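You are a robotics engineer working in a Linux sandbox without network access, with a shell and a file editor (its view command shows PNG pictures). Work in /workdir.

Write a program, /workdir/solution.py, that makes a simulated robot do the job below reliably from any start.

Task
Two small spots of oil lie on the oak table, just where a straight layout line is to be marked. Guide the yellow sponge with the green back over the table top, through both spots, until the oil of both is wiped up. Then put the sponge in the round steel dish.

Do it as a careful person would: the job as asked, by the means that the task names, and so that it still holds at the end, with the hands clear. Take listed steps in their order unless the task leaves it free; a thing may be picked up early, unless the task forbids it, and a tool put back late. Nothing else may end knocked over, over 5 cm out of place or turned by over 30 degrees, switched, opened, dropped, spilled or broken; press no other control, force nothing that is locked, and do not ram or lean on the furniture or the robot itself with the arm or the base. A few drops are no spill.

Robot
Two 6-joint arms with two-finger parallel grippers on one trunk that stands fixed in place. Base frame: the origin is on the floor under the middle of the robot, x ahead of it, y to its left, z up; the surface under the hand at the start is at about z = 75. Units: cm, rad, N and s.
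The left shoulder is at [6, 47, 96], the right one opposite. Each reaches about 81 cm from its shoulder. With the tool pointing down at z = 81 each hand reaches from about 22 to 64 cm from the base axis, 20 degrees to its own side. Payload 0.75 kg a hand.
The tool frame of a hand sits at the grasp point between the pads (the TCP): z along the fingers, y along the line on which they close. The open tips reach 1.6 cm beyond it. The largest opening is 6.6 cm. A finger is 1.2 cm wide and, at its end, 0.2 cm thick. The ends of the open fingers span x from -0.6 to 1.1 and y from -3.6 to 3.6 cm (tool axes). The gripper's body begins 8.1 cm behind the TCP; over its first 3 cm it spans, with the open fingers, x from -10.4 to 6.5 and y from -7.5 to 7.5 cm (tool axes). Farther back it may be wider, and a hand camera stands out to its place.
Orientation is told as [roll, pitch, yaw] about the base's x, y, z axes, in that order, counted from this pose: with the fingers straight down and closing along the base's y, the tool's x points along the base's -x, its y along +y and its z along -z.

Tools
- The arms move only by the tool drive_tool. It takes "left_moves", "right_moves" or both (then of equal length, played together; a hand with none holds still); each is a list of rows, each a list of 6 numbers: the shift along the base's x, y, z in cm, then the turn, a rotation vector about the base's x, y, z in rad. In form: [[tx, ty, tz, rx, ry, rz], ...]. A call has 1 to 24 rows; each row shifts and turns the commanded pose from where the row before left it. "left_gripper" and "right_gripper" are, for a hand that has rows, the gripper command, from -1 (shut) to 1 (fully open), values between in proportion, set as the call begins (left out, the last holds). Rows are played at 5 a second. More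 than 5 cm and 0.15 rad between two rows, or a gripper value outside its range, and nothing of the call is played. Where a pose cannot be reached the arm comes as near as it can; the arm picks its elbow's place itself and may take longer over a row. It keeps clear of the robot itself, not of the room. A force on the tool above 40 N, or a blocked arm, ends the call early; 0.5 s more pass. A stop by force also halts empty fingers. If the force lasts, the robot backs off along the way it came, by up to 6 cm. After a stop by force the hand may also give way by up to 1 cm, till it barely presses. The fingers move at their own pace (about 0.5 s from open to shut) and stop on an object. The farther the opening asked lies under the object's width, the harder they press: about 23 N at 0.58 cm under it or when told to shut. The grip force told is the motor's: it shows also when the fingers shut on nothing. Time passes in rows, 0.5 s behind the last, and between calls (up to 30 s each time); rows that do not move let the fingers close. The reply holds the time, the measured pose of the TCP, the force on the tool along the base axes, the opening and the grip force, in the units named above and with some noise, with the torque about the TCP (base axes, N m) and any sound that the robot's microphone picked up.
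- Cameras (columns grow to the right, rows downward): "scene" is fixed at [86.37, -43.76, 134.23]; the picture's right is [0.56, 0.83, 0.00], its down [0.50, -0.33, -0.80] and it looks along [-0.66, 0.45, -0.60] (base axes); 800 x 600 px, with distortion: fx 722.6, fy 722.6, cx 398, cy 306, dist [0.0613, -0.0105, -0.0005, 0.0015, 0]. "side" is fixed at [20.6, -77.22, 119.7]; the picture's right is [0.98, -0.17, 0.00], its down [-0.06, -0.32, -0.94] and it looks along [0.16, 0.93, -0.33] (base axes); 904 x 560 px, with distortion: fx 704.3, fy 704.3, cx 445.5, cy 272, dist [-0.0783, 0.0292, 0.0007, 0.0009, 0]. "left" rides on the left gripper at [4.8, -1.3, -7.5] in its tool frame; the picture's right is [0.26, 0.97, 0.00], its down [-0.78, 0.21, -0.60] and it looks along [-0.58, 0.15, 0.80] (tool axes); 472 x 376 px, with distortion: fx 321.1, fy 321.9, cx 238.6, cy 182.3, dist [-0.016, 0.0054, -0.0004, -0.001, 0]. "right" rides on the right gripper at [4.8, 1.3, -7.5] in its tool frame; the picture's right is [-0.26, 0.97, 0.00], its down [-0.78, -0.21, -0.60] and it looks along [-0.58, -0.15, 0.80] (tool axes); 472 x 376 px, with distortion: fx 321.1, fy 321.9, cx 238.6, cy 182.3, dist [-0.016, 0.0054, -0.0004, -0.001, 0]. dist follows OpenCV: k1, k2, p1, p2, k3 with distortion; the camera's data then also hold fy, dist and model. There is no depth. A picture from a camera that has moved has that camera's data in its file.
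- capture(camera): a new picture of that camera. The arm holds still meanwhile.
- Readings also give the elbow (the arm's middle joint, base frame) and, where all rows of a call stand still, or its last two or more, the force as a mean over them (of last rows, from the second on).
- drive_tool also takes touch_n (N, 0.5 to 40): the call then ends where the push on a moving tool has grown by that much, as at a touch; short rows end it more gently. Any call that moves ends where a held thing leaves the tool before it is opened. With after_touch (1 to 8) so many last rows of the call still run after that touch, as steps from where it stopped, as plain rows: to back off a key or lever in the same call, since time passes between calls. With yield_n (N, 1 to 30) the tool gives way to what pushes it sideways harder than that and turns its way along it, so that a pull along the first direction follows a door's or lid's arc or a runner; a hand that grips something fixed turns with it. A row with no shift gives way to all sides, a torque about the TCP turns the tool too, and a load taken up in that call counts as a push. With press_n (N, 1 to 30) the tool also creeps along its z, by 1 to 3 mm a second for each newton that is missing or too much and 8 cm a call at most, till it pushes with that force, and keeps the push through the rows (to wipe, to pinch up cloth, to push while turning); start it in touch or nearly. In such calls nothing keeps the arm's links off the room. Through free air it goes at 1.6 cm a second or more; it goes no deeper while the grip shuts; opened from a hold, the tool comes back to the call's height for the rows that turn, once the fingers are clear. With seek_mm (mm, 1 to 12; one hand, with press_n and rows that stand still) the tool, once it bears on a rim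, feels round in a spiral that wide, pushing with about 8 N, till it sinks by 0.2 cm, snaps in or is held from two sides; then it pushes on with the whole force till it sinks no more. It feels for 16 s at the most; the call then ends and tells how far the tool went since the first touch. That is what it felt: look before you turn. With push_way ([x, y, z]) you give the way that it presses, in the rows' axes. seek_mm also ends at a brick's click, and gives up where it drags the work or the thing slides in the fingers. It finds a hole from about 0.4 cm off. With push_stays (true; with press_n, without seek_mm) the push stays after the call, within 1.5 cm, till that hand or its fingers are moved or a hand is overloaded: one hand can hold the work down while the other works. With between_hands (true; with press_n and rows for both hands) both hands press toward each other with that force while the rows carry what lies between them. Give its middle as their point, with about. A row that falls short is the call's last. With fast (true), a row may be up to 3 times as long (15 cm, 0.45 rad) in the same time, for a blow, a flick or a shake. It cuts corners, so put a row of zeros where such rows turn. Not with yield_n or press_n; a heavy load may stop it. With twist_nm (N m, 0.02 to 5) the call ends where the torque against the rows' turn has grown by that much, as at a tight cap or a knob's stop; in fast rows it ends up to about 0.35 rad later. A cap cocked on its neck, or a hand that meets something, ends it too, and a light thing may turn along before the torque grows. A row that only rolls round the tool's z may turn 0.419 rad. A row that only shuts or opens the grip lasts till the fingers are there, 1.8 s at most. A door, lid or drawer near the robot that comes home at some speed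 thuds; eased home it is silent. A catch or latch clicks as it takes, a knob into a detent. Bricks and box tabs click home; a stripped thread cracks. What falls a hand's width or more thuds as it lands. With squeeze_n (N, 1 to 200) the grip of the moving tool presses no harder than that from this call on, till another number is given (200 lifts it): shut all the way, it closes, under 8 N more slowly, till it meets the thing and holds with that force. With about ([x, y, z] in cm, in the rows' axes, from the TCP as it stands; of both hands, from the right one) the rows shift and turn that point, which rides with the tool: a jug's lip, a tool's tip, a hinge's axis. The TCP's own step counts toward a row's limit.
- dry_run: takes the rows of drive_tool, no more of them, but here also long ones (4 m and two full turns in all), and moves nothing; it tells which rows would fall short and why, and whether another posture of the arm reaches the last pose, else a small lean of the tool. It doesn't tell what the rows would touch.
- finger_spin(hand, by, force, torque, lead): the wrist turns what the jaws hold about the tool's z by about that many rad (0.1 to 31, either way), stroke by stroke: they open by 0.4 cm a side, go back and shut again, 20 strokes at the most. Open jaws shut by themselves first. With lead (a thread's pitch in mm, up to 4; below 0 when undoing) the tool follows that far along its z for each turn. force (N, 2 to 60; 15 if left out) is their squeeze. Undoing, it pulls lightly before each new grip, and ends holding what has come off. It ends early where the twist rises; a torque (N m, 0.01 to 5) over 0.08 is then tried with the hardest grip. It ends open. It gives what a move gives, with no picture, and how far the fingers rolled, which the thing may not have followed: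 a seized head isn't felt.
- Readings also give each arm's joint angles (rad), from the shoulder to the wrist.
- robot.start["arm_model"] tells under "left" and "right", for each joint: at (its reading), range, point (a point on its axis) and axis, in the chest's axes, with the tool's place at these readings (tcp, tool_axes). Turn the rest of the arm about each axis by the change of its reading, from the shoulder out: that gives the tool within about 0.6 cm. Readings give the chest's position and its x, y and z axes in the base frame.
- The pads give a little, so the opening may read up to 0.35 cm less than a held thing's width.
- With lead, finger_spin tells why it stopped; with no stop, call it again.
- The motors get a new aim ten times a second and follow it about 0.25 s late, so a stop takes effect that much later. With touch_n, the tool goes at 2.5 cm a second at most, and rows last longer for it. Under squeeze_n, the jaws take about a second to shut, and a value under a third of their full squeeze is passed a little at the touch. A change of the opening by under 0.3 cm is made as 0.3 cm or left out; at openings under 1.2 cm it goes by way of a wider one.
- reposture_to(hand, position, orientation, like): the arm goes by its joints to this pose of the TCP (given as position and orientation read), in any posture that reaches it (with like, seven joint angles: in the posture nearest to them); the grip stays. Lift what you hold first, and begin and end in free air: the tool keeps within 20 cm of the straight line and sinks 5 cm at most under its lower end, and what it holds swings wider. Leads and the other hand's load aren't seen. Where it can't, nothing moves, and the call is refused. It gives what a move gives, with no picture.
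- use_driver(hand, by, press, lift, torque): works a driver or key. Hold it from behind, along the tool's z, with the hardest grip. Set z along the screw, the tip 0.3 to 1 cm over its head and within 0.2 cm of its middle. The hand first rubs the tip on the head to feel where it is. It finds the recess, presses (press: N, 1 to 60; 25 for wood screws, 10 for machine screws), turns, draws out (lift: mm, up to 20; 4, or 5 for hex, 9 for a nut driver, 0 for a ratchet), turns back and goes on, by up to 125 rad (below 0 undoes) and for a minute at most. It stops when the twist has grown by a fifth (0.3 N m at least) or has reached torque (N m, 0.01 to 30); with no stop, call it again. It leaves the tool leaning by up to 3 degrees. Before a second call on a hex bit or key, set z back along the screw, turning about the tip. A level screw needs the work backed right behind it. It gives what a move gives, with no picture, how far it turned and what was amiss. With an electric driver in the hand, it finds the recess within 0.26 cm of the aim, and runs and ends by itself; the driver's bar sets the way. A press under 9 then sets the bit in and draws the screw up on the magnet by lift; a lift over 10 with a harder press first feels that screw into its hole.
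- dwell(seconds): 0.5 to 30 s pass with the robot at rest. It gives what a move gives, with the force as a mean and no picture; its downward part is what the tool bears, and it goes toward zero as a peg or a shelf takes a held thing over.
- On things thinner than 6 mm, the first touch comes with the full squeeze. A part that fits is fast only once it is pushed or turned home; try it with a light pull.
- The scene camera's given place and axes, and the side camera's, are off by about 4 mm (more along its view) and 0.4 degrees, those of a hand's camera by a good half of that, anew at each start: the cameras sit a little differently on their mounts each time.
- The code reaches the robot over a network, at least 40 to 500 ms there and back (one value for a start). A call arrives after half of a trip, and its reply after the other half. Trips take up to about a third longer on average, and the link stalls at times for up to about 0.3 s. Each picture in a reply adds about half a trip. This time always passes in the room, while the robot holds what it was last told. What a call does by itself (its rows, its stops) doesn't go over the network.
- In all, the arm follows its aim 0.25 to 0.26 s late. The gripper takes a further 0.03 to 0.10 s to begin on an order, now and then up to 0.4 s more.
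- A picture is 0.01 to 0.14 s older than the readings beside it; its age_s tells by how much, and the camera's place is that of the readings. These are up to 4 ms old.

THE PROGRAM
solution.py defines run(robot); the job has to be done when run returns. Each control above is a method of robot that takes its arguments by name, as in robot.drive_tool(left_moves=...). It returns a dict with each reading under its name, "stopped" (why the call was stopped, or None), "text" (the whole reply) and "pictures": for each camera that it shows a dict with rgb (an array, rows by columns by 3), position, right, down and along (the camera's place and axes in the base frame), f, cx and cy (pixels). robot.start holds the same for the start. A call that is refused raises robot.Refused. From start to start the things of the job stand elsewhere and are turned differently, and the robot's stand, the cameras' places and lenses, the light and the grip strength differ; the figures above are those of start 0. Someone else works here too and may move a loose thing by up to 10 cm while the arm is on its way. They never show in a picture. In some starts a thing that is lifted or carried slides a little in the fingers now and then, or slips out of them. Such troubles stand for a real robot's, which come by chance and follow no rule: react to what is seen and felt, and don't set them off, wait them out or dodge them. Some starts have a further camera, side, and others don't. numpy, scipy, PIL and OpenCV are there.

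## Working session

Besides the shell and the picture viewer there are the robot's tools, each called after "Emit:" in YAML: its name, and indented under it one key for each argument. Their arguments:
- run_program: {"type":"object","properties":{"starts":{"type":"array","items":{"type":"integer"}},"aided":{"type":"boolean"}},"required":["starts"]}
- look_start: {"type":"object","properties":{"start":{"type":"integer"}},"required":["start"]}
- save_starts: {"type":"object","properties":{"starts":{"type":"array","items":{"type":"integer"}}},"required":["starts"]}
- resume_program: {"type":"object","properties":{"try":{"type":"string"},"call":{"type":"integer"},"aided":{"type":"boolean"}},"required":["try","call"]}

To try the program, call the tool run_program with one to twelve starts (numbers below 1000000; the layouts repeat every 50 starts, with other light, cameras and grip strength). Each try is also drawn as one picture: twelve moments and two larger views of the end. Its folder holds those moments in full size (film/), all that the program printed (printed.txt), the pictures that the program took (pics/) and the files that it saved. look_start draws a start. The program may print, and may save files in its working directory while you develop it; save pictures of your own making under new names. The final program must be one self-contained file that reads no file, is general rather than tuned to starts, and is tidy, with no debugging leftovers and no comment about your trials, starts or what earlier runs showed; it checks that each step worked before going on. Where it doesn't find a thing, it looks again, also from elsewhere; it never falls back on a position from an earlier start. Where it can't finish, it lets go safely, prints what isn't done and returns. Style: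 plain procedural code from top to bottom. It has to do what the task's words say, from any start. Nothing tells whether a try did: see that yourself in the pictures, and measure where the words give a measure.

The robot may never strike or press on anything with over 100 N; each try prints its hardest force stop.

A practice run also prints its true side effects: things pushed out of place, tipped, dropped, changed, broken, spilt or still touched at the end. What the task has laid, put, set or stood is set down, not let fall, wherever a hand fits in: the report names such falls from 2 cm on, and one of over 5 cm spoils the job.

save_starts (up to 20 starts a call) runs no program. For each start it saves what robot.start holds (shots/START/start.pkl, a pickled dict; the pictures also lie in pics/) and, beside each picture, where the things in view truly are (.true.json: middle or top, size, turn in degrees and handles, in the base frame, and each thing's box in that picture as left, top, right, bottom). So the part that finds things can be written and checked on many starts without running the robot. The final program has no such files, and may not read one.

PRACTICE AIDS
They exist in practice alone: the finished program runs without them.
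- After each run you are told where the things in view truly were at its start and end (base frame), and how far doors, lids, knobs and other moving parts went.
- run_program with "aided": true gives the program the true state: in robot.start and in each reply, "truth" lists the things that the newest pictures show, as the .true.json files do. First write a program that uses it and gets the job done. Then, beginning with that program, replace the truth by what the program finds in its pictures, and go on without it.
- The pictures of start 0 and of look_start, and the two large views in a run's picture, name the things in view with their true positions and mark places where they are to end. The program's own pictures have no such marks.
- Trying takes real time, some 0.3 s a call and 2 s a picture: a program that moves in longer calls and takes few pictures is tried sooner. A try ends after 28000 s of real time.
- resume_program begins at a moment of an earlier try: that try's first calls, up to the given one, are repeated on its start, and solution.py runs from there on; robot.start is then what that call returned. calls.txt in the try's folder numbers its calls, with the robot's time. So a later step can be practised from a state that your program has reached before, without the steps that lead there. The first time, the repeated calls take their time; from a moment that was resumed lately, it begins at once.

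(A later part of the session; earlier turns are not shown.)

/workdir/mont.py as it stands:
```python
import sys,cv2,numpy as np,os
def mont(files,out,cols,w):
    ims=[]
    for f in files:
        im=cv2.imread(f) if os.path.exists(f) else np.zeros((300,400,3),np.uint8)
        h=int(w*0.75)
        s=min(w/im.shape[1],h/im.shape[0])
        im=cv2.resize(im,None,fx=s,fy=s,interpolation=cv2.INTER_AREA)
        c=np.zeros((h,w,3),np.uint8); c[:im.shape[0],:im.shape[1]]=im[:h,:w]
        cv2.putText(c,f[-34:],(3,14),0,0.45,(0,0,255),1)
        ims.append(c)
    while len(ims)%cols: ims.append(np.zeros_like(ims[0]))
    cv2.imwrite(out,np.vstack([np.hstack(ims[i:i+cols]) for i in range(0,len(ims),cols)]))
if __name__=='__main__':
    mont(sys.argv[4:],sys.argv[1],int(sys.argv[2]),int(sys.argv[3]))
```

```bash
cd /workdir && ls && wc -l main.py dev.py exp1.py && sed -n 1,330p main.py
```

```text
common.py
det.py
dev.py
exp1.py
exp_head.py
explib.py
lib.py
lib_old.py
main.py
mont.py
pics
runs
shots
solution.py
spfit.py
spfit2.py
start0
tab.py
tipcal.py
tmp1.py
view
vis.py
  601 main.py
   45 dev.py
   76 exp1.py
  722 total
import cv2
import numpy as np
from scipy.ndimage import binary_fill_holes, map_coordinates
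from scipy.optimize import least_squares
from scipy.spatial.transform import Rotation

TABLE = 75.0
SPONGE = np.array([9.4, 6.4, 3.2])
SPONGE_RADIUS = 5.4
DISH_RADIUS, DISH_HEIGHT = 7.5, 4.2
CELL = 0.15
AREA = np.array([16.0, -42.0, 70.0, 42.0])
DOWN = np.diag([-1.0, 1.0, -1.0])
TIP = np.array([0.3, 0.0, 1.6])
UP = np.array([0.0, 0.0, 1.0])
JAW = 3.3
WRIST = 20.0
REACH = 57.0
NEAREST_X = 31.0
GRIP = 0.1
DEPTH = 1.9
HOOK = 0.19
WORK_TILT = 0.4
SIDE = {"left": 1, "right": -1}

state = {}


def turn(axis, angle):
    return Rotation.from_euler(axis, angle).as_matrix()


def rotvec(R):
    return Rotation.from_matrix(R).as_rotvec()


def wrap(angle, period=2 * np.pi):
    return (angle + period / 2) % period - period / 2


def heading(angle):
    return np.stack([np.cos(angle), np.sin(angle)], -1)


def attitude(yaw, tilt=0.0, roll=0.0):
    return turn("z", yaw) @ turn("x", roll) @ turn("y", -tilt) @ DOWN


def project(pic, points):
    d = np.asarray(points, float) - pic["position"]
    depth = np.maximum(d @ pic["along"], 1e-3)
    x, y = np.clip(d @ pic["right"] / depth, -1.5, 1.5), np.clip(d @ pic["down"] / depth, -1.5, 1.5)
    k1, k2, p1, p2, k3 = pic.get("dist", np.zeros(5))
    r2 = x * x + y * y
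    gain = 1 + r2 * (k1 + r2 * (k2 + r2 * k3))
    u = x * gain + 2 * p1 * x * y + p2 * (r2 + 2 * x * x)
    v = y * gain + p1 * (r2 + 2 * y * y) + 2 * p2 * x * y
    return np.stack([pic["f"] * u + pic["cx"], pic.get("fy", pic["f"]) * v + pic["cy"]], -1)


def rays(pic, pixels):
    K = np.array([[pic["f"], 0, pic["cx"]], [0, pic.get("fy", pic["f"]), pic["cy"]], [0, 0, 1.0]])
    dist = np.asarray(pic.get("dist", np.zeros(5)), float)
    n = cv2.undistortPoints(np.asarray(pixels, float).reshape(-1, 1, 2), K, dist).reshape(-1, 2)
    d = n[:, :1] * pic["right"] + n[:, 1:] * pic["down"] + pic["along"]
    return d / np.linalg.norm(d, axis=1, keepdims=True)


def on_plane(pic, pixels, z):
    d = rays(pic, pixels)
    return pic["position"] + d * (z - pic["position"][2]) / np.minimum(d[:, 2:], -1e-3)


def sample(image, pixels):
    return map_coordinates(image, [pixels[..., 1], pixels[..., 0]], order=1, mode="nearest")


def camera_offset(pic, tcp, R):
    image = cv2.GaussianBlur(np.log(pic["rgb"][..., 0].astype(np.float32) + 40), (0, 0), 0.8)
    finger = np.array([[1.11, 4.0, 0.2], [0.8, 3.5, 1.6], [0.8, 3.3, 1.6],
                       [-0.19, 3.3, 1.6], [-0.53, 3.37, 0.2], [0.4, 3.5, 0.6]])
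    points, normals = [], []
    for corners in (finger, finger * [1, -1, 1]):
        px = project(pic, tcp + corners @ R.T)
        for a, b in ((0, 1), (2, 3), (3, 4)):
            points.extend(np.linspace(corners[a], corners[b], 12)[1:-1])
            n = np.array([px[b, 1] - px[a, 1], px[a, 0] - px[b, 0]])
            normals.extend([-n / np.linalg.norm(n) * np.sign(n @ (px[5] - px[a]))] * 10)
    points, normals, best = np.array(points), 1.5 * np.array(normals), np.zeros(3)
    for span, count in ((0.7, 19), (0.1, 9), (0.03, 7)):
        steps = np.linspace(-span, span, count)
        offsets = best + np.stack(np.meshgrid(steps, steps, steps), -1).reshape(-1, 3)
        px = project(pic, tcp + (points - offsets[:, None]) @ R.T)
        contrast = (sample(image, px + normals) - sample(image, px - normals)).mean(1)
        best = offsets[np.argmax(contrast)]
    return best, contrast.max()


def green_patches(pic):
    red, green, blue = cv2.split(cv2.GaussianBlur(pic["rgb"].astype(np.float32), (0, 0), 0.8))
    mask = ((green > 1.15 * red + 2) & (green > 1.08 * blue + 1)).astype(np.uint8)
    for operation in (cv2.MORPH_CLOSE, cv2.MORPH_OPEN):
        mask = cv2.morphologyEx(mask, operation, np.ones((3, 3)))
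    patches = []
    for contour in cv2.findContours(mask, cv2.RETR_EXTERNAL, cv2.CHAIN_APPROX_NONE)[0]:
        if cv2.contourArea(contour) < 200:
            continue
        outline = contour[:, 0].astype(float)
        along = np.roll(outline, -4, 0) - np.roll(outline, 4, 0)
        normal = along[:, ::-1] * [-1, 1] / (np.linalg.norm(along, axis=1, keepdims=True) + 1e-9)
        profile = sample(red, outline[:, None] + np.arange(-3, 4.1, 0.5)[:, None] * normal[:, None])
        inside, outside = profile[:, :1], profile[:, -1:]
        share = np.clip((profile - inside) / np.maximum(outside - inside, 1), 0, 1)
        edge = outline + normal * (4.25 - 0.5 * share.sum(1, keepdims=True))
        free = (outside > np.maximum(inside + 35, 1.8 * inside))[:, 0]
        free &= np.all((outline > 4) & (outline < np.array(mask.shape[::-1]) - 5), axis=1)
        if free.sum() > 30:
            patches.append((outline, edge[free]))
    return patches


def sponge_axes(q):
    return turn("xy", q[4:]) @ turn("z", q[3])


def outline_gap(q, origin, directions):
    R = sponge_axes(q)
    o, d = (origin - q[:3]) @ R, directions @ R
    gaps = []
    for z in (-0.1, -0.35, -0.7):
        t = (z - o[2]) / np.minimum(d[:, 2], -1e-3)
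        a = np.abs(o[:2] + t[:, None] * d[:, :2]) - (SPONGE[:2] / 2 - 0.8)
        gaps.append((np.linalg.norm(np.maximum(a, 0), axis=1) + np.minimum(a.max(1), 0) - 0.8) / t)
    return np.min(gaps, 0)


def fit_sponge(pic, edge, guess, height_play, lean_play):
    d, weight = rays(pic, edge), np.sqrt(60 / len(edge))

    def residuals(q):
        gaps = outline_gap(q, pic["position"], d) * pic["f"] * weight
        return np.r_[gaps, 0.5 * (q[2] - guess[2]) / height_play, 0.5 * (q[4:] - guess[4:]) / lean_play]

    q = least_squares(residuals, guess, loss="soft_l1", f_scale=0.5, x_scale=[1, 1, 1, 0.2, 0.2, 0.2], max_nfev=60).x
    gaps = np.abs(outline_gap(q, pic["position"], d)) * pic["f"]
    return q, np.percentile(gaps, 90)


def find_sponge(pic):
    best = None
    for outline, edge in green_patches(pic):
        xy = on_plane(pic, outline, TABLE + SPONGE[2])[:, :2].astype(np.float32)
        centre, size, angle = cv2.minAreaRect(xy)
        if 25 < cv2.contourArea(xy) < 110 and np.all((AREA[:2] < centre) & (centre < AREA[2:])):
            guess = np.r_[centre, TABLE + SPONGE[2], np.radians(angle + 90 * (size[1] > size[0])), 0, 0]
            q, misfit = fit_sponge(pic, edge, guess, 0.01, 0.001)
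            if best is None or misfit < best[1]:
                best = q, misfit
    return best


def plan_view(pic, z):
    x, y = np.meshgrid(np.arange(AREA[0], AREA[2], CELL), np.arange(AREA[1], AREA[3], CELL), indexing="ij")
    px = project(pic, np.stack([x, y, np.full_like(x, z)], -1)).astype(np.float32)
    seen = np.all((px > 1) & (px < np.array(pic["rgb"].shape[1::-1]) - 2), axis=-1)
    view = cv2.remap(pic["rgb"], px[..., 0], px[..., 1], cv2.INTER_LINEAR, borderMode=cv2.BORDER_REPLICATE)
    colour = np.log(cv2.GaussianBlur(view.astype(np.float32), (0, 0), 1.0) + 5)
    wood = seen & (colour[..., 0] - colour[..., 2] > 0.25) & (colour[..., 0] > np.log(110))
    if wood.sum() < 500:
        return colour, np.zeros_like(seen)
    return colour - np.median(colour[wood], 0), seen


def disc(radius):
    n = int(radius / CELL)
    return (np.hypot(*np.mgrid[-n:n + 1, -n:n + 1]) <= radius / CELL).astype(np.uint8)


def table_top(pic):
    colour, seen = plan_view(pic, TABLE)
    red, green, blue = cv2.split(colour)
    top = seen & (abs(green - red) < 0.2) & (abs(blue - green + 0.085) < 0.365) & (green > -0.6)
    return colour, top


def local_contrast(value, top):
    coded = np.where(top, np.clip(value * 200 + 128, 0, 255), 128).astype(np.uint8)
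    return value - (cv2.medianBlur(coded, 81).astype(np.float32) - 128) / 200


def oil_map(pic):
    colour, top = table_top(pic)
    blue, dark = local_contrast(colour[..., 2] - colour[..., 1], top), local_contrast(-colour[..., 1], top)
    top = cv2.erode(top.astype(np.uint8), disc(0.3)) > 0
    oily = top & (dark < 0.35) & ((abs(blue) > 0.075) | (dark > 0.09) & (blue < 0))
    clean = top & (abs(blue) < 0.06) & (dark < 0.08)
    return oily.astype(np.uint8), clean


def find_oil(pic):
    oily, clean = oil_map(pic)
    oily = binary_fill_holes(cv2.morphologyEx(oily, cv2.MORPH_CLOSE, disc(0.3))).astype(np.uint8)
    count, labels = cv2.connectedComponents(cv2.morphologyEx(oily, cv2.MORPH_OPEN, disc(0.9)))
    spots = []
    for k in range(1, count):
        blob = (labels == k).astype(np.uint8)
        ring = cv2.dilate(blob, disc(1.1)) > cv2.dilate(blob, disc(0.5))
        if 6 < blob.sum() * CELL ** 2 < 70 and clean[ring].mean() > 0.8:
            spots.append(np.argwhere(blob) * CELL + AREA[:2])
    spots = sorted(spots, key=len, reverse=True)[:2]
    if len(spots) == 2 or spots and np.ptp(spots[0], axis=0).max() > 10:
        return np.vstack(spots)
    return None


def steel_map(pic):
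    colour, seen = plan_view(pic, TABLE + DISH_HEIGHT)
    red, green, blue = cv2.split(colour)
    grey = np.clip((blue - red - 0.12) / 0.2, 0, 1)
    return grey * (seen & (green - red < 0.55) & (green > -1.25)), (1 - grey) * (seen & (green > -0.9))


def fit_rim(steel, wood, centre):
    ways, radii = heading(np.linspace(0, 2 * np.pi, 120, endpoint=False)), DISH_RADIUS + np.arange(-1.3, 1.3, 0.1)
    cells = ((centre - AREA[:2] + radii[:, None] * ways[:, None]) / CELL)[..., ::-1]
    profile = sample(steel, cells)
    good = (profile[:, :3].mean(1) > 0.7) & (sample(wood, cells[:, -4:]).mean(1) > 0.8)
    if good.sum() < 10:
        return centre, 0
    rim = centre + ways[good] * (radii[0] - 0.05 + 0.1 * profile[good].sum(1, keepdims=True))
    fit = least_squares(lambda c: np.linalg.norm(rim - c, axis=1) - DISH_RADIUS, centre, loss="cauchy", f_scale=0.15)
    return fit.x, np.sum(abs(fit.fun) < 0.3)


def find_dish(pic):
    steel, wood = steel_map(pic)
    r = np.hypot(*np.mgrid[-60:61, -60:61]) * CELL
    inner, ring = abs(r - DISH_RADIUS + 1.5) < 1.0, abs(r - DISH_RADIUS - 0.8) < 0.6
    score = cv2.filter2D(steel, -1, inner / inner.sum(), borderType=cv2.BORDER_CONSTANT)
    score += cv2.filter2D(wood, -1, ring / ring.sum() - inner / inner.sum(), borderType=cv2.BORDER_CONSTANT)
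    centre, support = fit_rim(steel, wood, np.array(np.unravel_index(np.argmax(score), score.shape)) * CELL + AREA[:2])
    return centre if support >= 45 else None


def cells_of(xy):
    return np.round((xy - AREA[:2]) / CELL).astype(np.int32)[:, ::-1].copy()


def free_places(pic, q):
    free = table_top(pic)[1].astype(np.uint8)
    corners = q[:3] + np.array([[1, 1, 0], [1, -1, 0], [-1, -1, 0], [-1, 1, 0]]) * (SPONGE / 2 + 1.2) @ sponge_axes(q).T
    hidden = np.vstack([corners, on_plane(pic, project(pic, corners), TABLE)])[:, :2]
    cv2.fillConvexPoly(free, cv2.convexHull(cells_of(hidden)), 1)
    free = np.pad(cv2.morphologyEx(free, cv2.MORPH_CLOSE, disc(0.3)), 1)
    room = cv2.distanceTransform(free, cv2.DIST_L2, 5)[1:-1:7, 1:-1:7] * CELL
    places = np.argwhere(room > 2) * 7 * CELL + AREA[:2]
    return places, room[room > 2]


def measured(hand):
    reading = state["reading"]
    return np.array(reading[hand + "_position"], float), turn("xyz", reading[hand + "_orientation"]) @ DOWN


def holding(hand):
    return state["reading"][hand + "_gripper_force"] > 2 and state["reading"][hand + "_grip_width"] < 5


def play(hand, poses, speed, grip):
    position, R = state["aim"][hand]
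    rows = []
    for goal, goal_R in poses:
        shift, spin = goal - position, rotvec(goal_R @ R.T)
        count = int(np.ceil(max(1, np.linalg.norm(shift) / speed, np.linalg.norm(spin) / min(0.12, 0.15 * speed))))
        rows += [(np.r_[shift, spin] / count).tolist()] * count
        position, R = goal, goal_R
    rows += [[0.0] * 6] * (2 if poses else 4)
    fingers = {} if grip is None else {hand + "_gripper": grip}
    for k in range(0, len(rows), 24):
        state["reading"] = state["robot"].drive_tool(**{hand + "_moves": rows[k:k + 24]}, **fingers)
        if state["reading"]["stopped"]:
            state["aim"][hand] = measured(hand)
            return state["reading"]["stopped"]
    state["aim"][hand] = position, R
    return None


def drive(hand, poses, speed=2.5, grip=None):
    for _ in range(4):
        stopped = play(hand, poses, speed, grip)
        if not stopped or "left the tool" not in stopped or not holding(hand):
            break
    return not stopped


def picture(camera):
    pic = dict(state["robot"].capture(camera=camera)["pictures"][camera])
    if camera in SIDE:
        pic["position"] = pic["position"] + measured(camera)[1] @ state["mount"][camera]
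    return pic


def bearing(hand, xy):
    d = xy - state["shoulder"][hand][:2]
    return np.arctan2(d[..., 1], d[..., 0])


def stretch(hand, xy, yaw, tilt):
    return np.linalg.norm(xy - WRIST * np.sin(tilt) * heading(yaw) - state["shoulder"][hand][:2], axis=-1)


def rest_pose(hand):
    return state["shoulder"][hand] + [24, -3 * SIDE[hand], 6], attitude(-0.3 * SIDE[hand])


def withdraw(hand):
    position, R = state["aim"][hand]
    if position[2] < TABLE + 12:
        drive(hand, [], grip=1)
        position = measured(hand)[0] + np.r_[0.7 * heading(bearing(hand, position[:2])), 2.0]
        drive(hand, [(position, R), (position + 5 * UP, R)], speed=0.6)
        drive(hand, [(np.r_[position[:2] - 3 * heading(bearing(hand, position[:2])), TABLE + 18], R)])
    if np.linalg.norm(position - rest_pose(hand)[0]) > 1:
        drive(hand, [rest_pose(hand)], speed=4)


def search(finder):
    for camera in state["fixed"]:
        found = finder(picture(camera))
        if found is not None:
```

```bash
cd /workdir && sed -n 330,900p main.py
```

```text
        if found is not None:
            return found
    for hand, x, y in (("left", 30, 18), ("right", 30, -18), ("left", 36, 8), ("right", 38, -14), ("left", 24, 30)):
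        if not holding(hand):
            xy = np.array([x, y], float)
            drive(hand, [(np.r_[xy, TABLE + 24], attitude(0.5 * bearing(hand, xy), -0.25))], speed=4)
            found = finder(picture(hand))
            withdraw(hand)
            if found is not None:
                return found
    return None


def plan_grasp(q):
    plans = []
    for hand, tilt in (("right", WORK_TILT), ("left", 0.0), ("left", 0.35), ("left", 0.5), ("right", 0.55)):
        yaw = bearing(hand, q[:2]) + wrap(q[3] - bearing(hand, q[:2]), np.pi)
        cramped = max(0, NEAREST_X - 3 - q[0]) * (tilt > 0)
        plans.append((max(stretch(hand, q[:2], yaw, tilt), REACH) + cramped, hand, yaw, tilt))
    return min(plans, key=lambda plan: plan[0])[1:]


def sight_sponge(hand, guess):
    pic = picture(hand)
    patches = green_patches(pic)
    if not patches:
        return guess, np.inf
    return fit_sponge(pic, max(patches, key=lambda patch: len(patch[1]))[1], guess, 2.0, 0.07)


def fingertips(hand, q):
    tcp, R = measured(hand)
    return (tcp + (TIP + [[0, -JAW, 0], [0, JAW, 0]]) @ R.T - q[:3]) @ sponge_axes(q)


def hook_poses(hand, q, side, tilt, targets):
    aim, aim_R = state["aim"][hand]
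    R, axes, tip = measured(hand)[1], sponge_axes(q), TIP + [0, side * JAW, 0]
    now = fingertips(hand, q)[max(side, 0)]
    poses = []
    for gap, height, roll in targets:
        goal_R = axes @ attitude(0, tilt, -side * roll)
        shift = axes @ ([0.9 * np.tan(tilt), side * (SPONGE[1] / 2 + gap), height] - now)
        poses.append((aim + shift + (R - goal_R) @ tip, goal_R @ R.T @ aim_R))
    return poses


def grasp(hand, seen, yaw, tilt):
    side = 1 if wrap(yaw - bearing(hand, seen[:2])) > 0 else -1
    R = attitude(yaw, tilt, -side * HOOK)
    q = np.r_[seen[:2], TABLE + SPONGE[2], yaw, 0, 0]
    above = q[:3] + 5 * UP - R @ TIP
    high = above + np.r_[-3 * heading(bearing(hand, q[:2])), 7]
    if not (drive(hand, [(high, R)], speed=4, grip=1) and drive(hand, [(above, R)], speed=1.5)):
        return False
    steps = ((3.5, 0.8, [(1.1, 1.5, HOOK)]),
             (1.0, 0.4, [(0.5, -0.5, HOOK)]),
             (1.0, 0.2, [(-0.3, -0.7, HOOK), (-0.55, -0.9, 0.03), (-0.65, -DEPTH, 0)]))
    for leeway, speed, targets in steps:
        before = q
        q, misfit = sight_sponge(hand, before)
        if misfit > 1.5 or np.linalg.norm(q[:2] - before[:2]) > leeway or abs(q[3] - before[3]) > leeway / 7:
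            return False
        if not drive(hand, hook_poses(hand, q, side, tilt, targets), speed):
            return False
    shift = q[:2] - seen[:2]
    q, misfit = sight_sponge(hand, q)
    tips = fingertips(hand, q)
    if misfit > 1.8 or tips[:, 2].max() > -1.1 or abs(tips[:, :2].mean(0)).max() > 1.5:
        return False
    drive(hand, [], grip=GRIP)
    tcp = measured(hand)[0]
    raised = q[2] - TABLE - SPONGE[2]
    state["held"] = {
        "shift": shift,
        "ahead": (q[:2] - tcp[:2]) @ heading(q[3]),
        "floor": tcp[2] - (raised if raised > 1.3 else 0),
        "spare": SPONGE[2] + tips[:, 2].min(),
        "R": turn("z", -q[3]) @ turn("xy", np.clip(q[4:], -0.08, 0.08)) @ attitude(q[3], tilt),
        "yaw": q[3],
        "tilt": tilt}
    return holding(hand)


def held_pose(xy, yaw, height):
    held = state["held"]
    return np.r_[xy + held["shift"] - held["ahead"] * heading(yaw), held["floor"] + height], turn("z", yaw) @ held["R"]


def gap_to_path(point, start, end):
    way = end - start
    return np.linalg.norm(start + way * np.clip((point - start) @ way / (way @ way + 1e-9), 0, 1) - point)


def carry(hand, xy, yaw):
    position, R = state["aim"][hand]
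    near_dish = gap_to_path(state["dish"], position[:2] - state["held"]["shift"], xy) < DISH_RADIUS + SPONGE_RADIUS + 0.8
    height = DISH_HEIGHT + 3.3 if near_dish else 4.5
    lifted = np.r_[position[:2], state["held"]["floor"] + height]
    if lifted[2] > position[2] + 0.3 and not (drive(hand, [(lifted, R)], speed=1.2) and holding(hand)):
        return False
    return drive(hand, [held_pose(xy, yaw, height)], speed=1.8) and holding(hand)


def set_down(hand, xy, yaw):
    goal, R = held_pose(xy, yaw, 0.0)
    for height in (1.5, 0.0):
        error = measured(hand)[0] - state["aim"][hand][0]
        if not (drive(hand, [(goal + np.r_[-0.6 * error[:2], height - 0.4], R)], speed=0.7) and holding(hand)):
            return False
    gap = measured(hand)[0][2] - goal[2]
    if gap > 0.4:
        drive(hand, [(state["aim"][hand][0] - min(gap, 1.0) * UP, R)], speed=0.4)
    return holding(hand)


def place_costs(places, room, oil_gap):
    to_oil = np.linalg.norm(places[:, None] - state["oil"][::10], axis=2).min(1)
    to_dish = np.linalg.norm(places - state["dish"], axis=1)
    lacks = np.array([7 - room, NEAREST_X - places[:, 0], oil_gap - to_oil, DISH_RADIUS + 7.5 - to_dish])
    return [3, 5, 1, 3] @ np.maximum(lacks, 0)


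def hand_over(places, room):
    held = state["held"]
    facing = bearing("right", places)
    yaws = held["yaw"] + wrap(facing - held["yaw"], np.pi)
    far = np.maximum(stretch("right", places, facing, WORK_TILT), stretch("left", places, yaws, held["tilt"]))
    costs = place_costs(places, room, 8.5) + 2 * np.maximum(far - REACH + 1, 0) + 0.2 * far
    best = np.argmin(costs)
    return carry("left", places[best], yaws[best]) and set_down("left", places[best], yaws[best])


def waiting_place(places, room, camera):
    shoulder = state["shoulder"]["right"]
    lean = WRIST * np.sin(WORK_TILT) * heading(bearing("right", places))
    tcp = np.c_[places, np.full(len(places), TABLE + 6)]
    wrist = np.c_[places - lean, tcp[:, 2] + WRIST * np.cos(WORK_TILT)]
    span = np.linalg.norm(wrist - shoulder, axis=1, keepdims=True)
    elbow = (wrist + shoulder) / 2 + UP * np.sqrt(np.maximum(30 ** 2 - span ** 2 / 4, 0))
    arm = np.concatenate([np.linspace(tcp, wrist, 4), np.linspace(wrist, elbow, 4)]) - camera
    oil = state["oil"]
    targets = [np.r_[xy, TABLE] for xy in (oil[oil[:, 1].argmin()], oil[oil[:, 1].argmax()], state["dish"])]
    clearance = np.min([np.linalg.norm(np.cross(arm, t - camera), axis=2) / np.linalg.norm(t - camera) for t in targets], (0, 1))
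    costs = place_costs(places, room, 12) + 5 * np.maximum(span[:, 0] - REACH, 0) + 2 * np.maximum(15 - clearance, 0)
    return places[np.argmin(costs + 0.1 * np.linalg.norm(places - oil.mean(0), axis=1))]


def stroke_ends(target):
    oil = state["oil"]
    centre = oil.mean(0)
    along, across = np.linalg.svd(oil - centre, full_matrices=False)[2]
    across = across * np.sign((state["dish"] - centre) @ across)
    span = (oil - centre) @ along
    ends = centre + np.outer([span.min() - SPONGE_RADIUS, span.max() + SPONGE_RADIUS], along)
    limit = gap_to_path(state["dish"], *ends) - DISH_RADIUS - SPONGE_RADIUS - 1.2
    return ends + across * np.clip(min((target.mean(0) - centre) @ across, limit), -2.8, 2.8)


def rub(target, press, waiting):
    here = measured("right")[0][:2]
    near, far = sorted(stroke_ends(target), key=lambda end: np.linalg.norm(end - here))
    path = [near, far, near] + [far] * int(np.linalg.norm(far - waiting) < np.linalg.norm(near - waiting))
    if not carry("right", near, bearing("right", near)):
        return False
    for xy in path:
        if not (drive("right", [held_pose(xy, bearing("right", xy), -press)], speed=0.9) and holding("right")):
            return False
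    return True


def oil_region():
    region = np.zeros(np.ceil((AREA[2:] - AREA[:2]) / CELL).astype(int), np.uint8)
    return cv2.fillConvexPoly(region, cv2.convexHull(cells_of(state["oil"])), 1)


def oil_left(pic):
    oily, _ = oil_map(pic)
    left = cv2.morphologyEx(oily, cv2.MORPH_OPEN, disc(0.45)) & cv2.dilate(oil_region(), disc(1.5))
    return np.argwhere(left) * CELL + AREA[:2]


def film_change(pic, earlier):
    (now, top), (before, _) = table_top(pic), table_top(earlier)
    change = cv2.GaussianBlur((now - before).mean(2), (0, 0), 0.5 / CELL)
    region = oil_region() > 0
    if top[region].mean() < 0.9:
        return np.inf
    return abs(local_contrast(change, top))[region & top].max()


def wipe(waiting):
    target, press, earlier = state["oil"], 0.5, None
    for _ in range(5):
        press = min(press, state["held"]["spare"])
        if not (rub(target, press, waiting) and carry("right", waiting, bearing("right", waiting))):
            return False
        pic = picture("scene")
        left = oil_left(pic)
        if len(left):
            target, press = left, press + 0.3
        elif earlier is not None and film_change(pic, earlier) < 0.02:
            return True
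        dish, earlier = find_dish(pic), pic
        state["dish"] = state["dish"] if dish is None else dish
    return False


def dish_in_place():
    for camera in state["fixed"]:
        centre, support = fit_rim(*steel_map(picture(camera)), state["dish"])
        if support >= 18 and np.linalg.norm(centre - state["dish"]) < (0.6 if camera == "scene" else 1.5):
            return True
    return False


def put_in_dish(waiting):
    for attempt in range(3):
        dish = search(find_dish)
        if dish is None:
            return False
        unmoved = attempt > 0 and np.linalg.norm(dish - state["dish"]) < 0.6
        state["dish"], yaw = dish, bearing("right", dish)
        if not carry("right", dish, yaw):
            return False
        if dish_in_place() or unmoved:
            return set_down("right", dish, yaw)
        if not carry("right", waiting, bearing("right", waiting)):
            return False
    return False


def begin(robot):
    start = robot.start
    state.update(robot=robot, reading=start, fixed=[name for name in ("scene", "side") if name in start["pictures"]])
    state["aim"] = {hand: measured(hand) for hand in SIDE}
    state["mount"] = {hand: camera_offset(start["pictures"][hand], *measured(hand))[0] for hand in SIDE}
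    state["shoulder"] = {hand: np.array(start["arm_model"][hand]["point"][1]) + start["chest position"] for hand in SIDE}


def run(robot):
    begin(robot)
    for hand in SIDE:
        withdraw(hand)
    state["oil"] = find_oil(robot.start["pictures"]["scene"])
    if state["oil"] is None:
        state["oil"] = search(find_oil)
    if state["oil"] is None:
        print("Not done: the oil spots were not found.")
        return
    wiped = placed = False
    for _ in range(10):
        sponge, state["dish"] = search(find_sponge), search(find_dish)
        if sponge is None or state["dish"] is None:
            break
        q, misfit = sponge
        if placed and np.linalg.norm(q[:2] - state["dish"]) < 2.0:
            print("Done." if wiped else "The sponge is in the dish, but the oil is not all wiped up.")
            return
        pic = picture("scene")
        places, room = free_places(pic, q)
        hand, yaw, tilt = plan_grasp(q)
        placed = False
        if grasp(hand, q, yaw, tilt):
            if hand == "left":
                hand_over(places, room)
            else:
                waiting = waiting_place(places, room, pic["position"])
                wiped = wiped or wipe(waiting)
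                placed = holding(hand) and put_in_dish(waiting)
        withdraw(hand)
    print("Not done: the sponge is not in the dish" + ("." if wiped else " and the oil is not all wiped up."))
```

```bash
cd /workdir && cat dev.py exp1.py exp_head.py common.py; ls runs
```

```text
np.set_printoptions(precision=2, suppress=True, linewidth=200)


def _log(name, show):
    inner = globals()[name]

    def outer(*a, **k):
        r = inner(*a, **k)
        show(r, *a, **k)
        return r
    globals()[name] = outer


def _play(r, h, poses, speed, grip):
    rd = state["reading"]; p, R = measured(h); a, Ra = state["aim"][h]
    print("  ", h[0], "t", rd["time"], "p", p, "err", p - a, "F", rd[h + "_wrist_force"], "w", rd[h + "_grip_width"], rd[h + "_gripper_force"], "STOP " + r if r else "")


def _carry(r, h, xy, yaw):
    print("carry", h, xy, round(yaw, 2), r, "height %.1f" % (measured(h)[0][2] - state["held"]["floor"]))
    picture(h)


_log("play", _play)
_log("carry", _carry)
_log("sight_sponge", lambda r, h, g: print("   sight", r[0][:3], np.degrees(r[0][3:]).round(1), "misfit %.2f" % r[1], "tips", *fingertips(h, r[0])))
_log("find_sponge", lambda r, p: print("find_sponge", r and (r[0][:4], round(float(r[1]), 2))))
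_log("find_dish", lambda r, p: print("find_dish", r))
_log("find_oil", lambda r, p: print("find_oil", None if r is None else (r.min(0), r.max(0))))
_log("fit_rim", lambda r, *a: print("   rim", r[0], r[1]))
_log("plan_grasp", lambda r, q: print("plan", r[0], "yaw %.2f tilt %.2f stretch %.1f" % (r[1], r[2], stretch(r[0], q[:2], r[1], r[2]))))
_log("grasp", lambda r, *a: print("GRASP", r, {k: np.round(v, 2).tolist() for k, v in state.get("held", {}).items() if k != "R"} if r else ""))
_log("oil_left", lambda r, p: print("oil_left", len(r)))
_log("film_change", lambda r, *a: print("film_change %.4f" % r))
for _n in ("hand_over", "wipe", "put_in_dish", "dish_in_place", "waiting_place", "set_down"):
    _log(_n, lambda r, *a, _n=_n: print(_n.upper(), r))
_run = run


def run(robot):
    _run(robot)
    import sys
    sys.stdout.flush()

np.set_printoptions(precision=2, suppress=True, linewidth=200)


def holding(hand):
    return state["reading"][hand + "_gripper_force"] > 0.8 or GRIP > 0.9


def top(hand):
    r = state["robot"].capture(camera=hand)
    t = [t for t in r["truth"] if t["name"] == "sponge"]
    return (np.array(t[0]["centre"]), t[0]["top_z"]) if t else (np.zeros(3), 0)


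def leave(hand, yaw, side, roll, slope, out):
    p, _ = measured(hand)
    R = state["aim"][hand][1]
    n = np.r_[side * heading(yaw + np.pi / 2), 0]
    R2 = Rotation.from_rotvec(-side * roll * np.r_[heading(yaw), 0]).as_matrix() @ R
    p = p + np.r_[out * heading(bearing(hand, p[:2])), 0]
    a = state["aim"][hand][0]
    goal = p + 6.5 * UP + slope * n
    rows = [np.r_[goal - a, 0, 0, 0].tolist()] + [[0.0] * 6] * 3
    state["reading"] = state["robot"].drive_tool(**{hand + "_moves": rows}, fast=True)
    state["aim"][hand] = goal, R
    if state["reading"]["stopped"]:
        print(state["reading"]["stopped"]); state["aim"][hand] = measured(hand)


def shake(hand, kind, yaw):
    n = np.r_[heading(yaw + np.pi / 2), 0]
    a = np.r_[heading(yaw), 0]
    row = {"yaw": np.r_[0, 0, 0, 0, 0, 0.4], "side": np.r_[3 * n, 0, 0, 0], "up": np.r_[0, 0, 3, 0, 0, 0], "roll": np.r_[0, 0, 0, 0.3 * a]}[kind]
    rows = [row, 0 * row, -row, 0 * row] * 3 + [0 * row]
    state["reading"] = state["robot"].drive_tool(**{hand + "_moves": [r.tolist() for r in rows]}, fast=True)


def run(robot):
    global GRIP
    begin(robot)
    withdraw("right")
    hand = "left"
    q, _ = find_sponge(robot.start["pictures"]["scene"])
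    state["dish"] = find_dish(robot.start["pictures"]["scene"])
    xy = np.array([35.0, 12.0])
    for k, (GRIP, roll, slope, out) in enumerate(PLAN):
        yaw = bearing(hand, q[:2]) + wrap(q[3] - bearing(hand, q[:2]), np.pi)
        tilt = 0.0 if stretch(hand, q[:2], yaw, 0) < 57 else 0.35
        if not grasp(hand, q, yaw, tilt):
            print(k, "grasp failed"); withdraw(hand); found = search(find_sponge)
            if found is None:
                return
            q = found[0]; continue
        held = state["held"]
        force = state["reading"]["left_grip_width"], state["reading"]["left_gripper_force"]
        goal = held["yaw"]
        if GRIP < 0.9:
            goal = held["yaw"] + wrap(1.1 - held["yaw"], np.pi)
            carry(hand, xy, goal); set_down(hand, xy, goal)
        drive(hand, [], grip=1)
        pose = state["aim"][hand]
        c0, _ = top(hand)
        side = 1 if wrap(goal - bearing(hand, xy)) > 0 else -1
        leave(hand, goal, side, roll, slope, out)
        c, z = top(hand)
        print(k, "grip", GRIP, force, "depth %.1f" % (3.2 - held["spare"]), "out", out, "rose %.1f" % (measured(hand)[0][2] - held["floor"]), "moved", (c - c0), "SNAG" if z > 78.6 else "")
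        for kind in ("yaw", "side", "roll", "up"):
            if z <= 78.6:
                break
            shake(hand, kind, goal)
            c, z = top(hand)
            print("    ", kind, c - c0, z)
        if z > 78.6:
            return
        q = np.r_[c[:2], 78.2, goal, 0, 0]
    withdraw(hand)


def setup(robot, hand, err):
    state.update(robot=robot, reading=robot.start, fixed=["scene"], mount={"left": np.zeros(3), "right": np.zeros(3)})
    state["shoulder"] = {"left": np.array([6, 47, 96.]), "right": np.array([6, -47, 96.])}
    state["aim"] = {h: measured(h) for h in SIDE}
    p, R = state["aim"][hand]
    state["aim"][hand] = p - err, R
    return p, R


def tr(hand):
    r = state["robot"].capture(camera=hand)
    t = [t for t in r["truth"] if t["name"] == "sponge"]
    print("TRUTH", [(t["centre"], t["top_z"]) for t in t])
    return t[0] if t else None
import pickle,json,glob,os,numpy as np,cv2
def load(i): return pickle.load(open(f'shots/{i}/start.pkl','rb'))
def truth(i):
    th={}
    for f in glob.glob(f'shots/{i}/pics/*.true.json'):
        for t in json.load(open(f))['things']: th[t['name']]=t
    return th
def project(p,P):
    P=np.asarray(P,float)-p['position']
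    x=P@p['right'];y=P@p['down'];z=P@p['along']
    z=np.where(z>1e-3,z,np.nan)
    x=x/z;y=y/z
    k1,k2,p1,p2,k3=p.get('dist',np.zeros(5))
    r2=x*x+y*y; g=1+r2*(k1+r2*(k2+r2*k3))
    xd=x*g+2*p1*x*y+p2*(r2+2*x*x); yd=y*g+p1*(r2+2*y*y)+2*p2*x*y
    return np.stack([p['f']*xd+p['cx'],p.get('fy',p['f'])*yd+p['cy']],-1)
def rectify(p,z,x0=20,x1=66,y0=-35,y1=35,res=0.1):
    X,Y=np.meshgrid(np.arange(x0,x1,res),np.arange(y0,y1,res),indexing='ij')
    uv=np.nan_to_num(project(p,np.stack([X,Y,np.full_like(X,z)],-1)),nan=-1e4).astype(np.float32)
    return cv2.remap(p['rgb'],uv[...,0],uv[...,1],cv2.INTER_LINEAR)
from scipy.spatial.transform import Rotation as Rot
R0=np.diag([-1.,1,-1])
np.set_printoptions(precision=3,suppress=True,linewidth=200)
def pose(r,h): return np.array(r[h+'_position']), Rot.from_euler('xyz',r[h+'_orientation']).as_matrix()@R0
def rays(p,uv):
    K=np.array([[p['f'],0,p['cx']],[0,p.get('fy',p['f']),p['cy']],[0,0,1.]])
    n=cv2.undistortPoints(np.asarray(uv,float).reshape(-1,1,2),K,np.asarray(p['dist'],float)).reshape(-1,2)
    d=n[:,:1]*p['right']+n[:,1:]*p['down']+p['along']
    return d/np.linalg.norm(d,axis=1,keepdims=True)
def loadpic(f):
    p=json.load(open(f[:-4]+'.json'))
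    for k in ('position','right','down','along','dist'): p[k]=np.array(p[k],float)
    p['rgb']=cv2.imread(f)[:,:,::-1].copy()
    return p
003_start0
004_start0
004_start9
005_start0
005_start9
006_start0
006_start13
006_start9
007_start0
008_start11
008_start2
008_start4
009_start2
010_start2
011_start13
011_start2
011_start20
012_start2
012_start20
013_start13
013_start2
013_start20
```

```bash
cd /workdir && ls runs/013_start13 runs/013_start13/pics | head -80; cat runs/013_start13/printed.txt; tail -5 runs/013_start13/calls.txt
```

```text
runs/013_start13:
calls.txt
film
film.png
pics
printed.txt
solution.py

runs/013_start13/pics:
000_left.json
000_left.png
000_right.json
000_right.png
000_scene.json
000_scene.png
000_side.json
000_side.png
005_left.json
005_left.png
007_left.json
007_left.png
010_left.json
010_left.png
013_left.json
013_left.png
025_left.json
025_left.png
027_left.json
027_left.png
032_left.json
032_left.png
035_left.json
035_left.png
037_left.json
037_left.png
040_left.json
040_left.png
047_scene.json
047_scene.png
051_left.json
051_left.png
053_left.json
053_left.png
056_left.json
056_left.png
059_left.json
059_left.png
069_left.json
069_left.png
071_left.json
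071_left.png
075_left.json
075_left.png
077_left.json
077_left.png
080_left.json
080_left.png
082_left.json
082_left.png
092_left.json
092_left.png
094_left.json
094_left.png
097_left.json
097_left.png
099_left.json
099_left.png
102_left.json
102_left.png
105_left.json
105_left.png
107_left.json
107_left.png
110_left.json
110_left.png
112_left.json
112_left.png
122_left.json
122_left.png
124_left.json
0 grip 0.45 (4.8, 5.0) depth 2.3 out 0.7 rose 5.2 moved [-1.8  0.9  0. ] 
1 grasp failed
2 grip 0.45 (4.83, 4.9) depth 2.2 out 0.7 rose 5.0 moved [-1.8  1.2  0. ] 
3 grip 0.1 (3.78, 7.3) depth 2.0 out 0.7 rose 4.9 moved [-0.6  0.   2.3] SNAG
     yaw [-0.1 -0.3  2.9] 82.3
     side [ 0.2 -0.2  2.7] 82.2
     roll [0.  0.5 0. ] 78.2
4 grip 0.45 (4.9, 4.5) depth 2.0 out 0.3 rose 4.8 moved [-2.   1.4  0. ] 
5 grasp failed
6 grasp failed
123 227.9 s drive_tool
124 232.1 s drive_tool
125 234.2 s drive_tool
126 237.2 s drive_tool
127 237.5 s capture
```

View /workdir/start0/pics/000_scene.png

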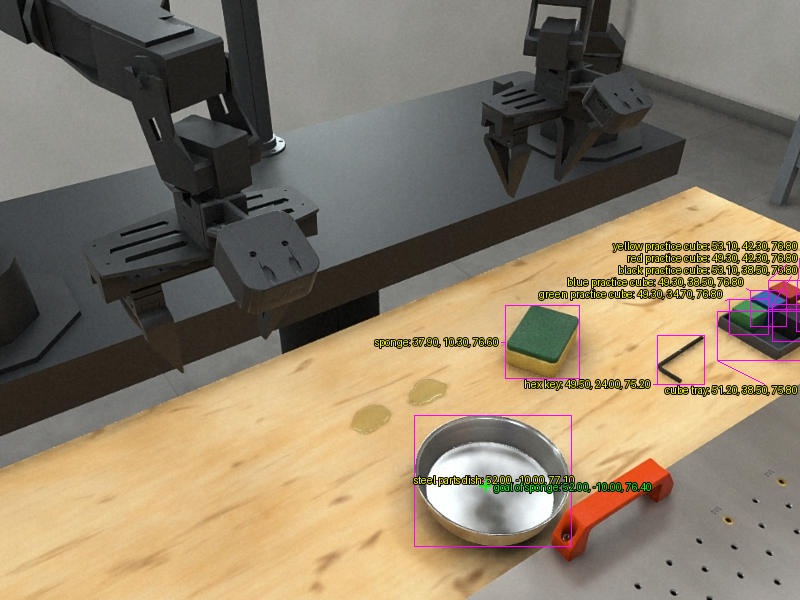

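```bash
cd /workdir && ls runs/013_start13/pics/*.png | xargs -n1 basename | tr '\n' ' '; python3 mont.py view/m.png 4 400 runs/013_start13/pics/{025,027,032,035,037,040}_left.png runs/013_start13/pics/047_scene.png runs/013_start13/pics/{071,075,077,080,082}_left.png
```

```text
000_left.png 000_right.png 000_scene.png 000_side.png 005_left.png 007_left.png 010_left.png 013_left.png 025_left.png 027_left.png 032_left.png 035_left.png 037_left.png 040_left.png 047_scene.png 051_left.png 053_left.png 056_left.png 059_left.png 069_left.png 071_left.png 075_left.png 077_left.png 080_left.png 082_left.png 092_left.png 094_left.png 097_left.png 099_left.png 102_left.png 105_left.png 107_left.png 110_left.png 112_left.png 122_left.png 124_left.png 127_left.png 130_left.png 132_left.png 134_left.png 140_scene.png 143_left.png 145_left.png 148_left.png 150_left.png 156_scene.png 
```

View /workdir/view/m.png

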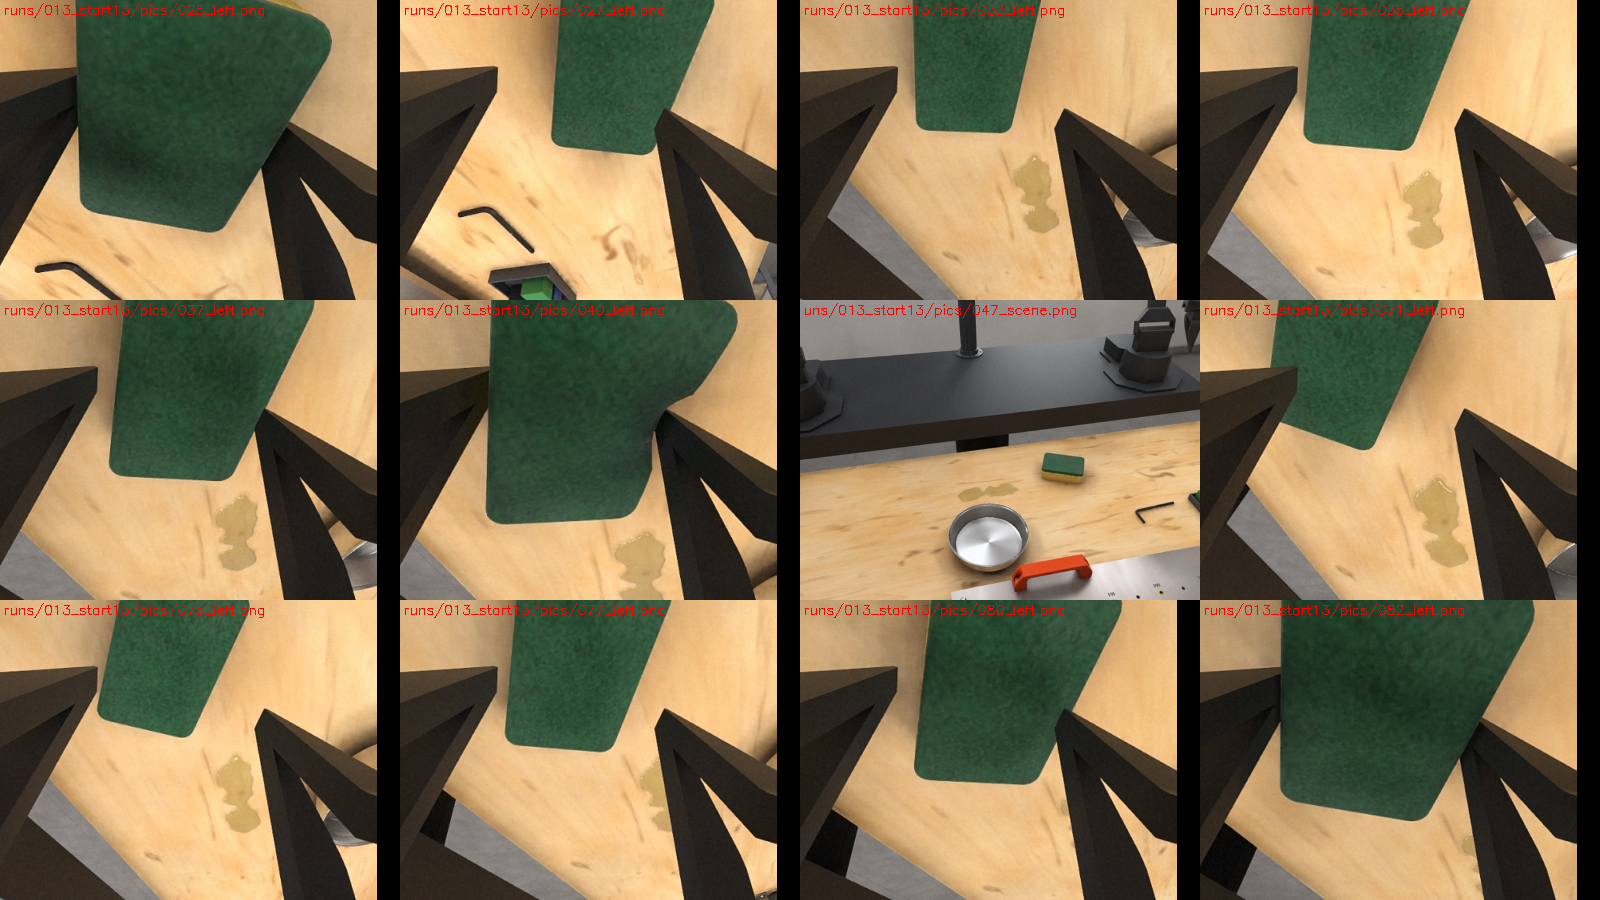

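```bash
cd /workdir && python3 mont.py view/m.png 4 400 runs/013_start13/pics/{094,097,099,102}_left.png runs/013_start13/pics/{127,130,132,134}_left.png runs/013_start13/pics/140_scene.png runs/013_start13/pics/{148,150}_left.png runs/013_start13/pics/156_scene.png; ls runs/009_start2/pics runs/010_start2/pics runs/011_start2/pics | grep png | tr '\n' ' '
```

```text
029_left.png 031_left.png 034_left.png 036_left.png 038_left.png 041_left.png 043_left.png 045_left.png 046_scene.png 033_left.png 035_left.png 038_left.png 040_left.png 043_left.png 000_left.png 000_right.png 000_scene.png 000_side.png 005_left.png 007_left.png 010_left.png 013_left.png 023_left.png 026_left.png 030_left.png 034_left.png 037_left.png 040_left.png 042_left.png 045_left.png 056_left.png 059_left.png 062_left.png 065_left.png 067_left.png 070_left.png 080_left.png 082_left.png 086_left.png 088_left.png 090_left.png 093_left.png 102_left.png 105_left.png 108_left.png 112_left.png 116_left.png 118_left.png 120_left.png 123_left.png 132_left.png 134_left.png 138_left.png 140_left.png 142_left.png 144_left.png 155_left.png 157_left.png 160_left.png 163_left.png 165_left.png 167_left.png 176_left.png 178_left.png 182_left.png 185_left.png 187_left.png 189_left.png 192_left.png 201_left.png 204_left.png 207_left.png 209_left.png 211_left.png 213_left.png 223_left.png 225_left.png 
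```

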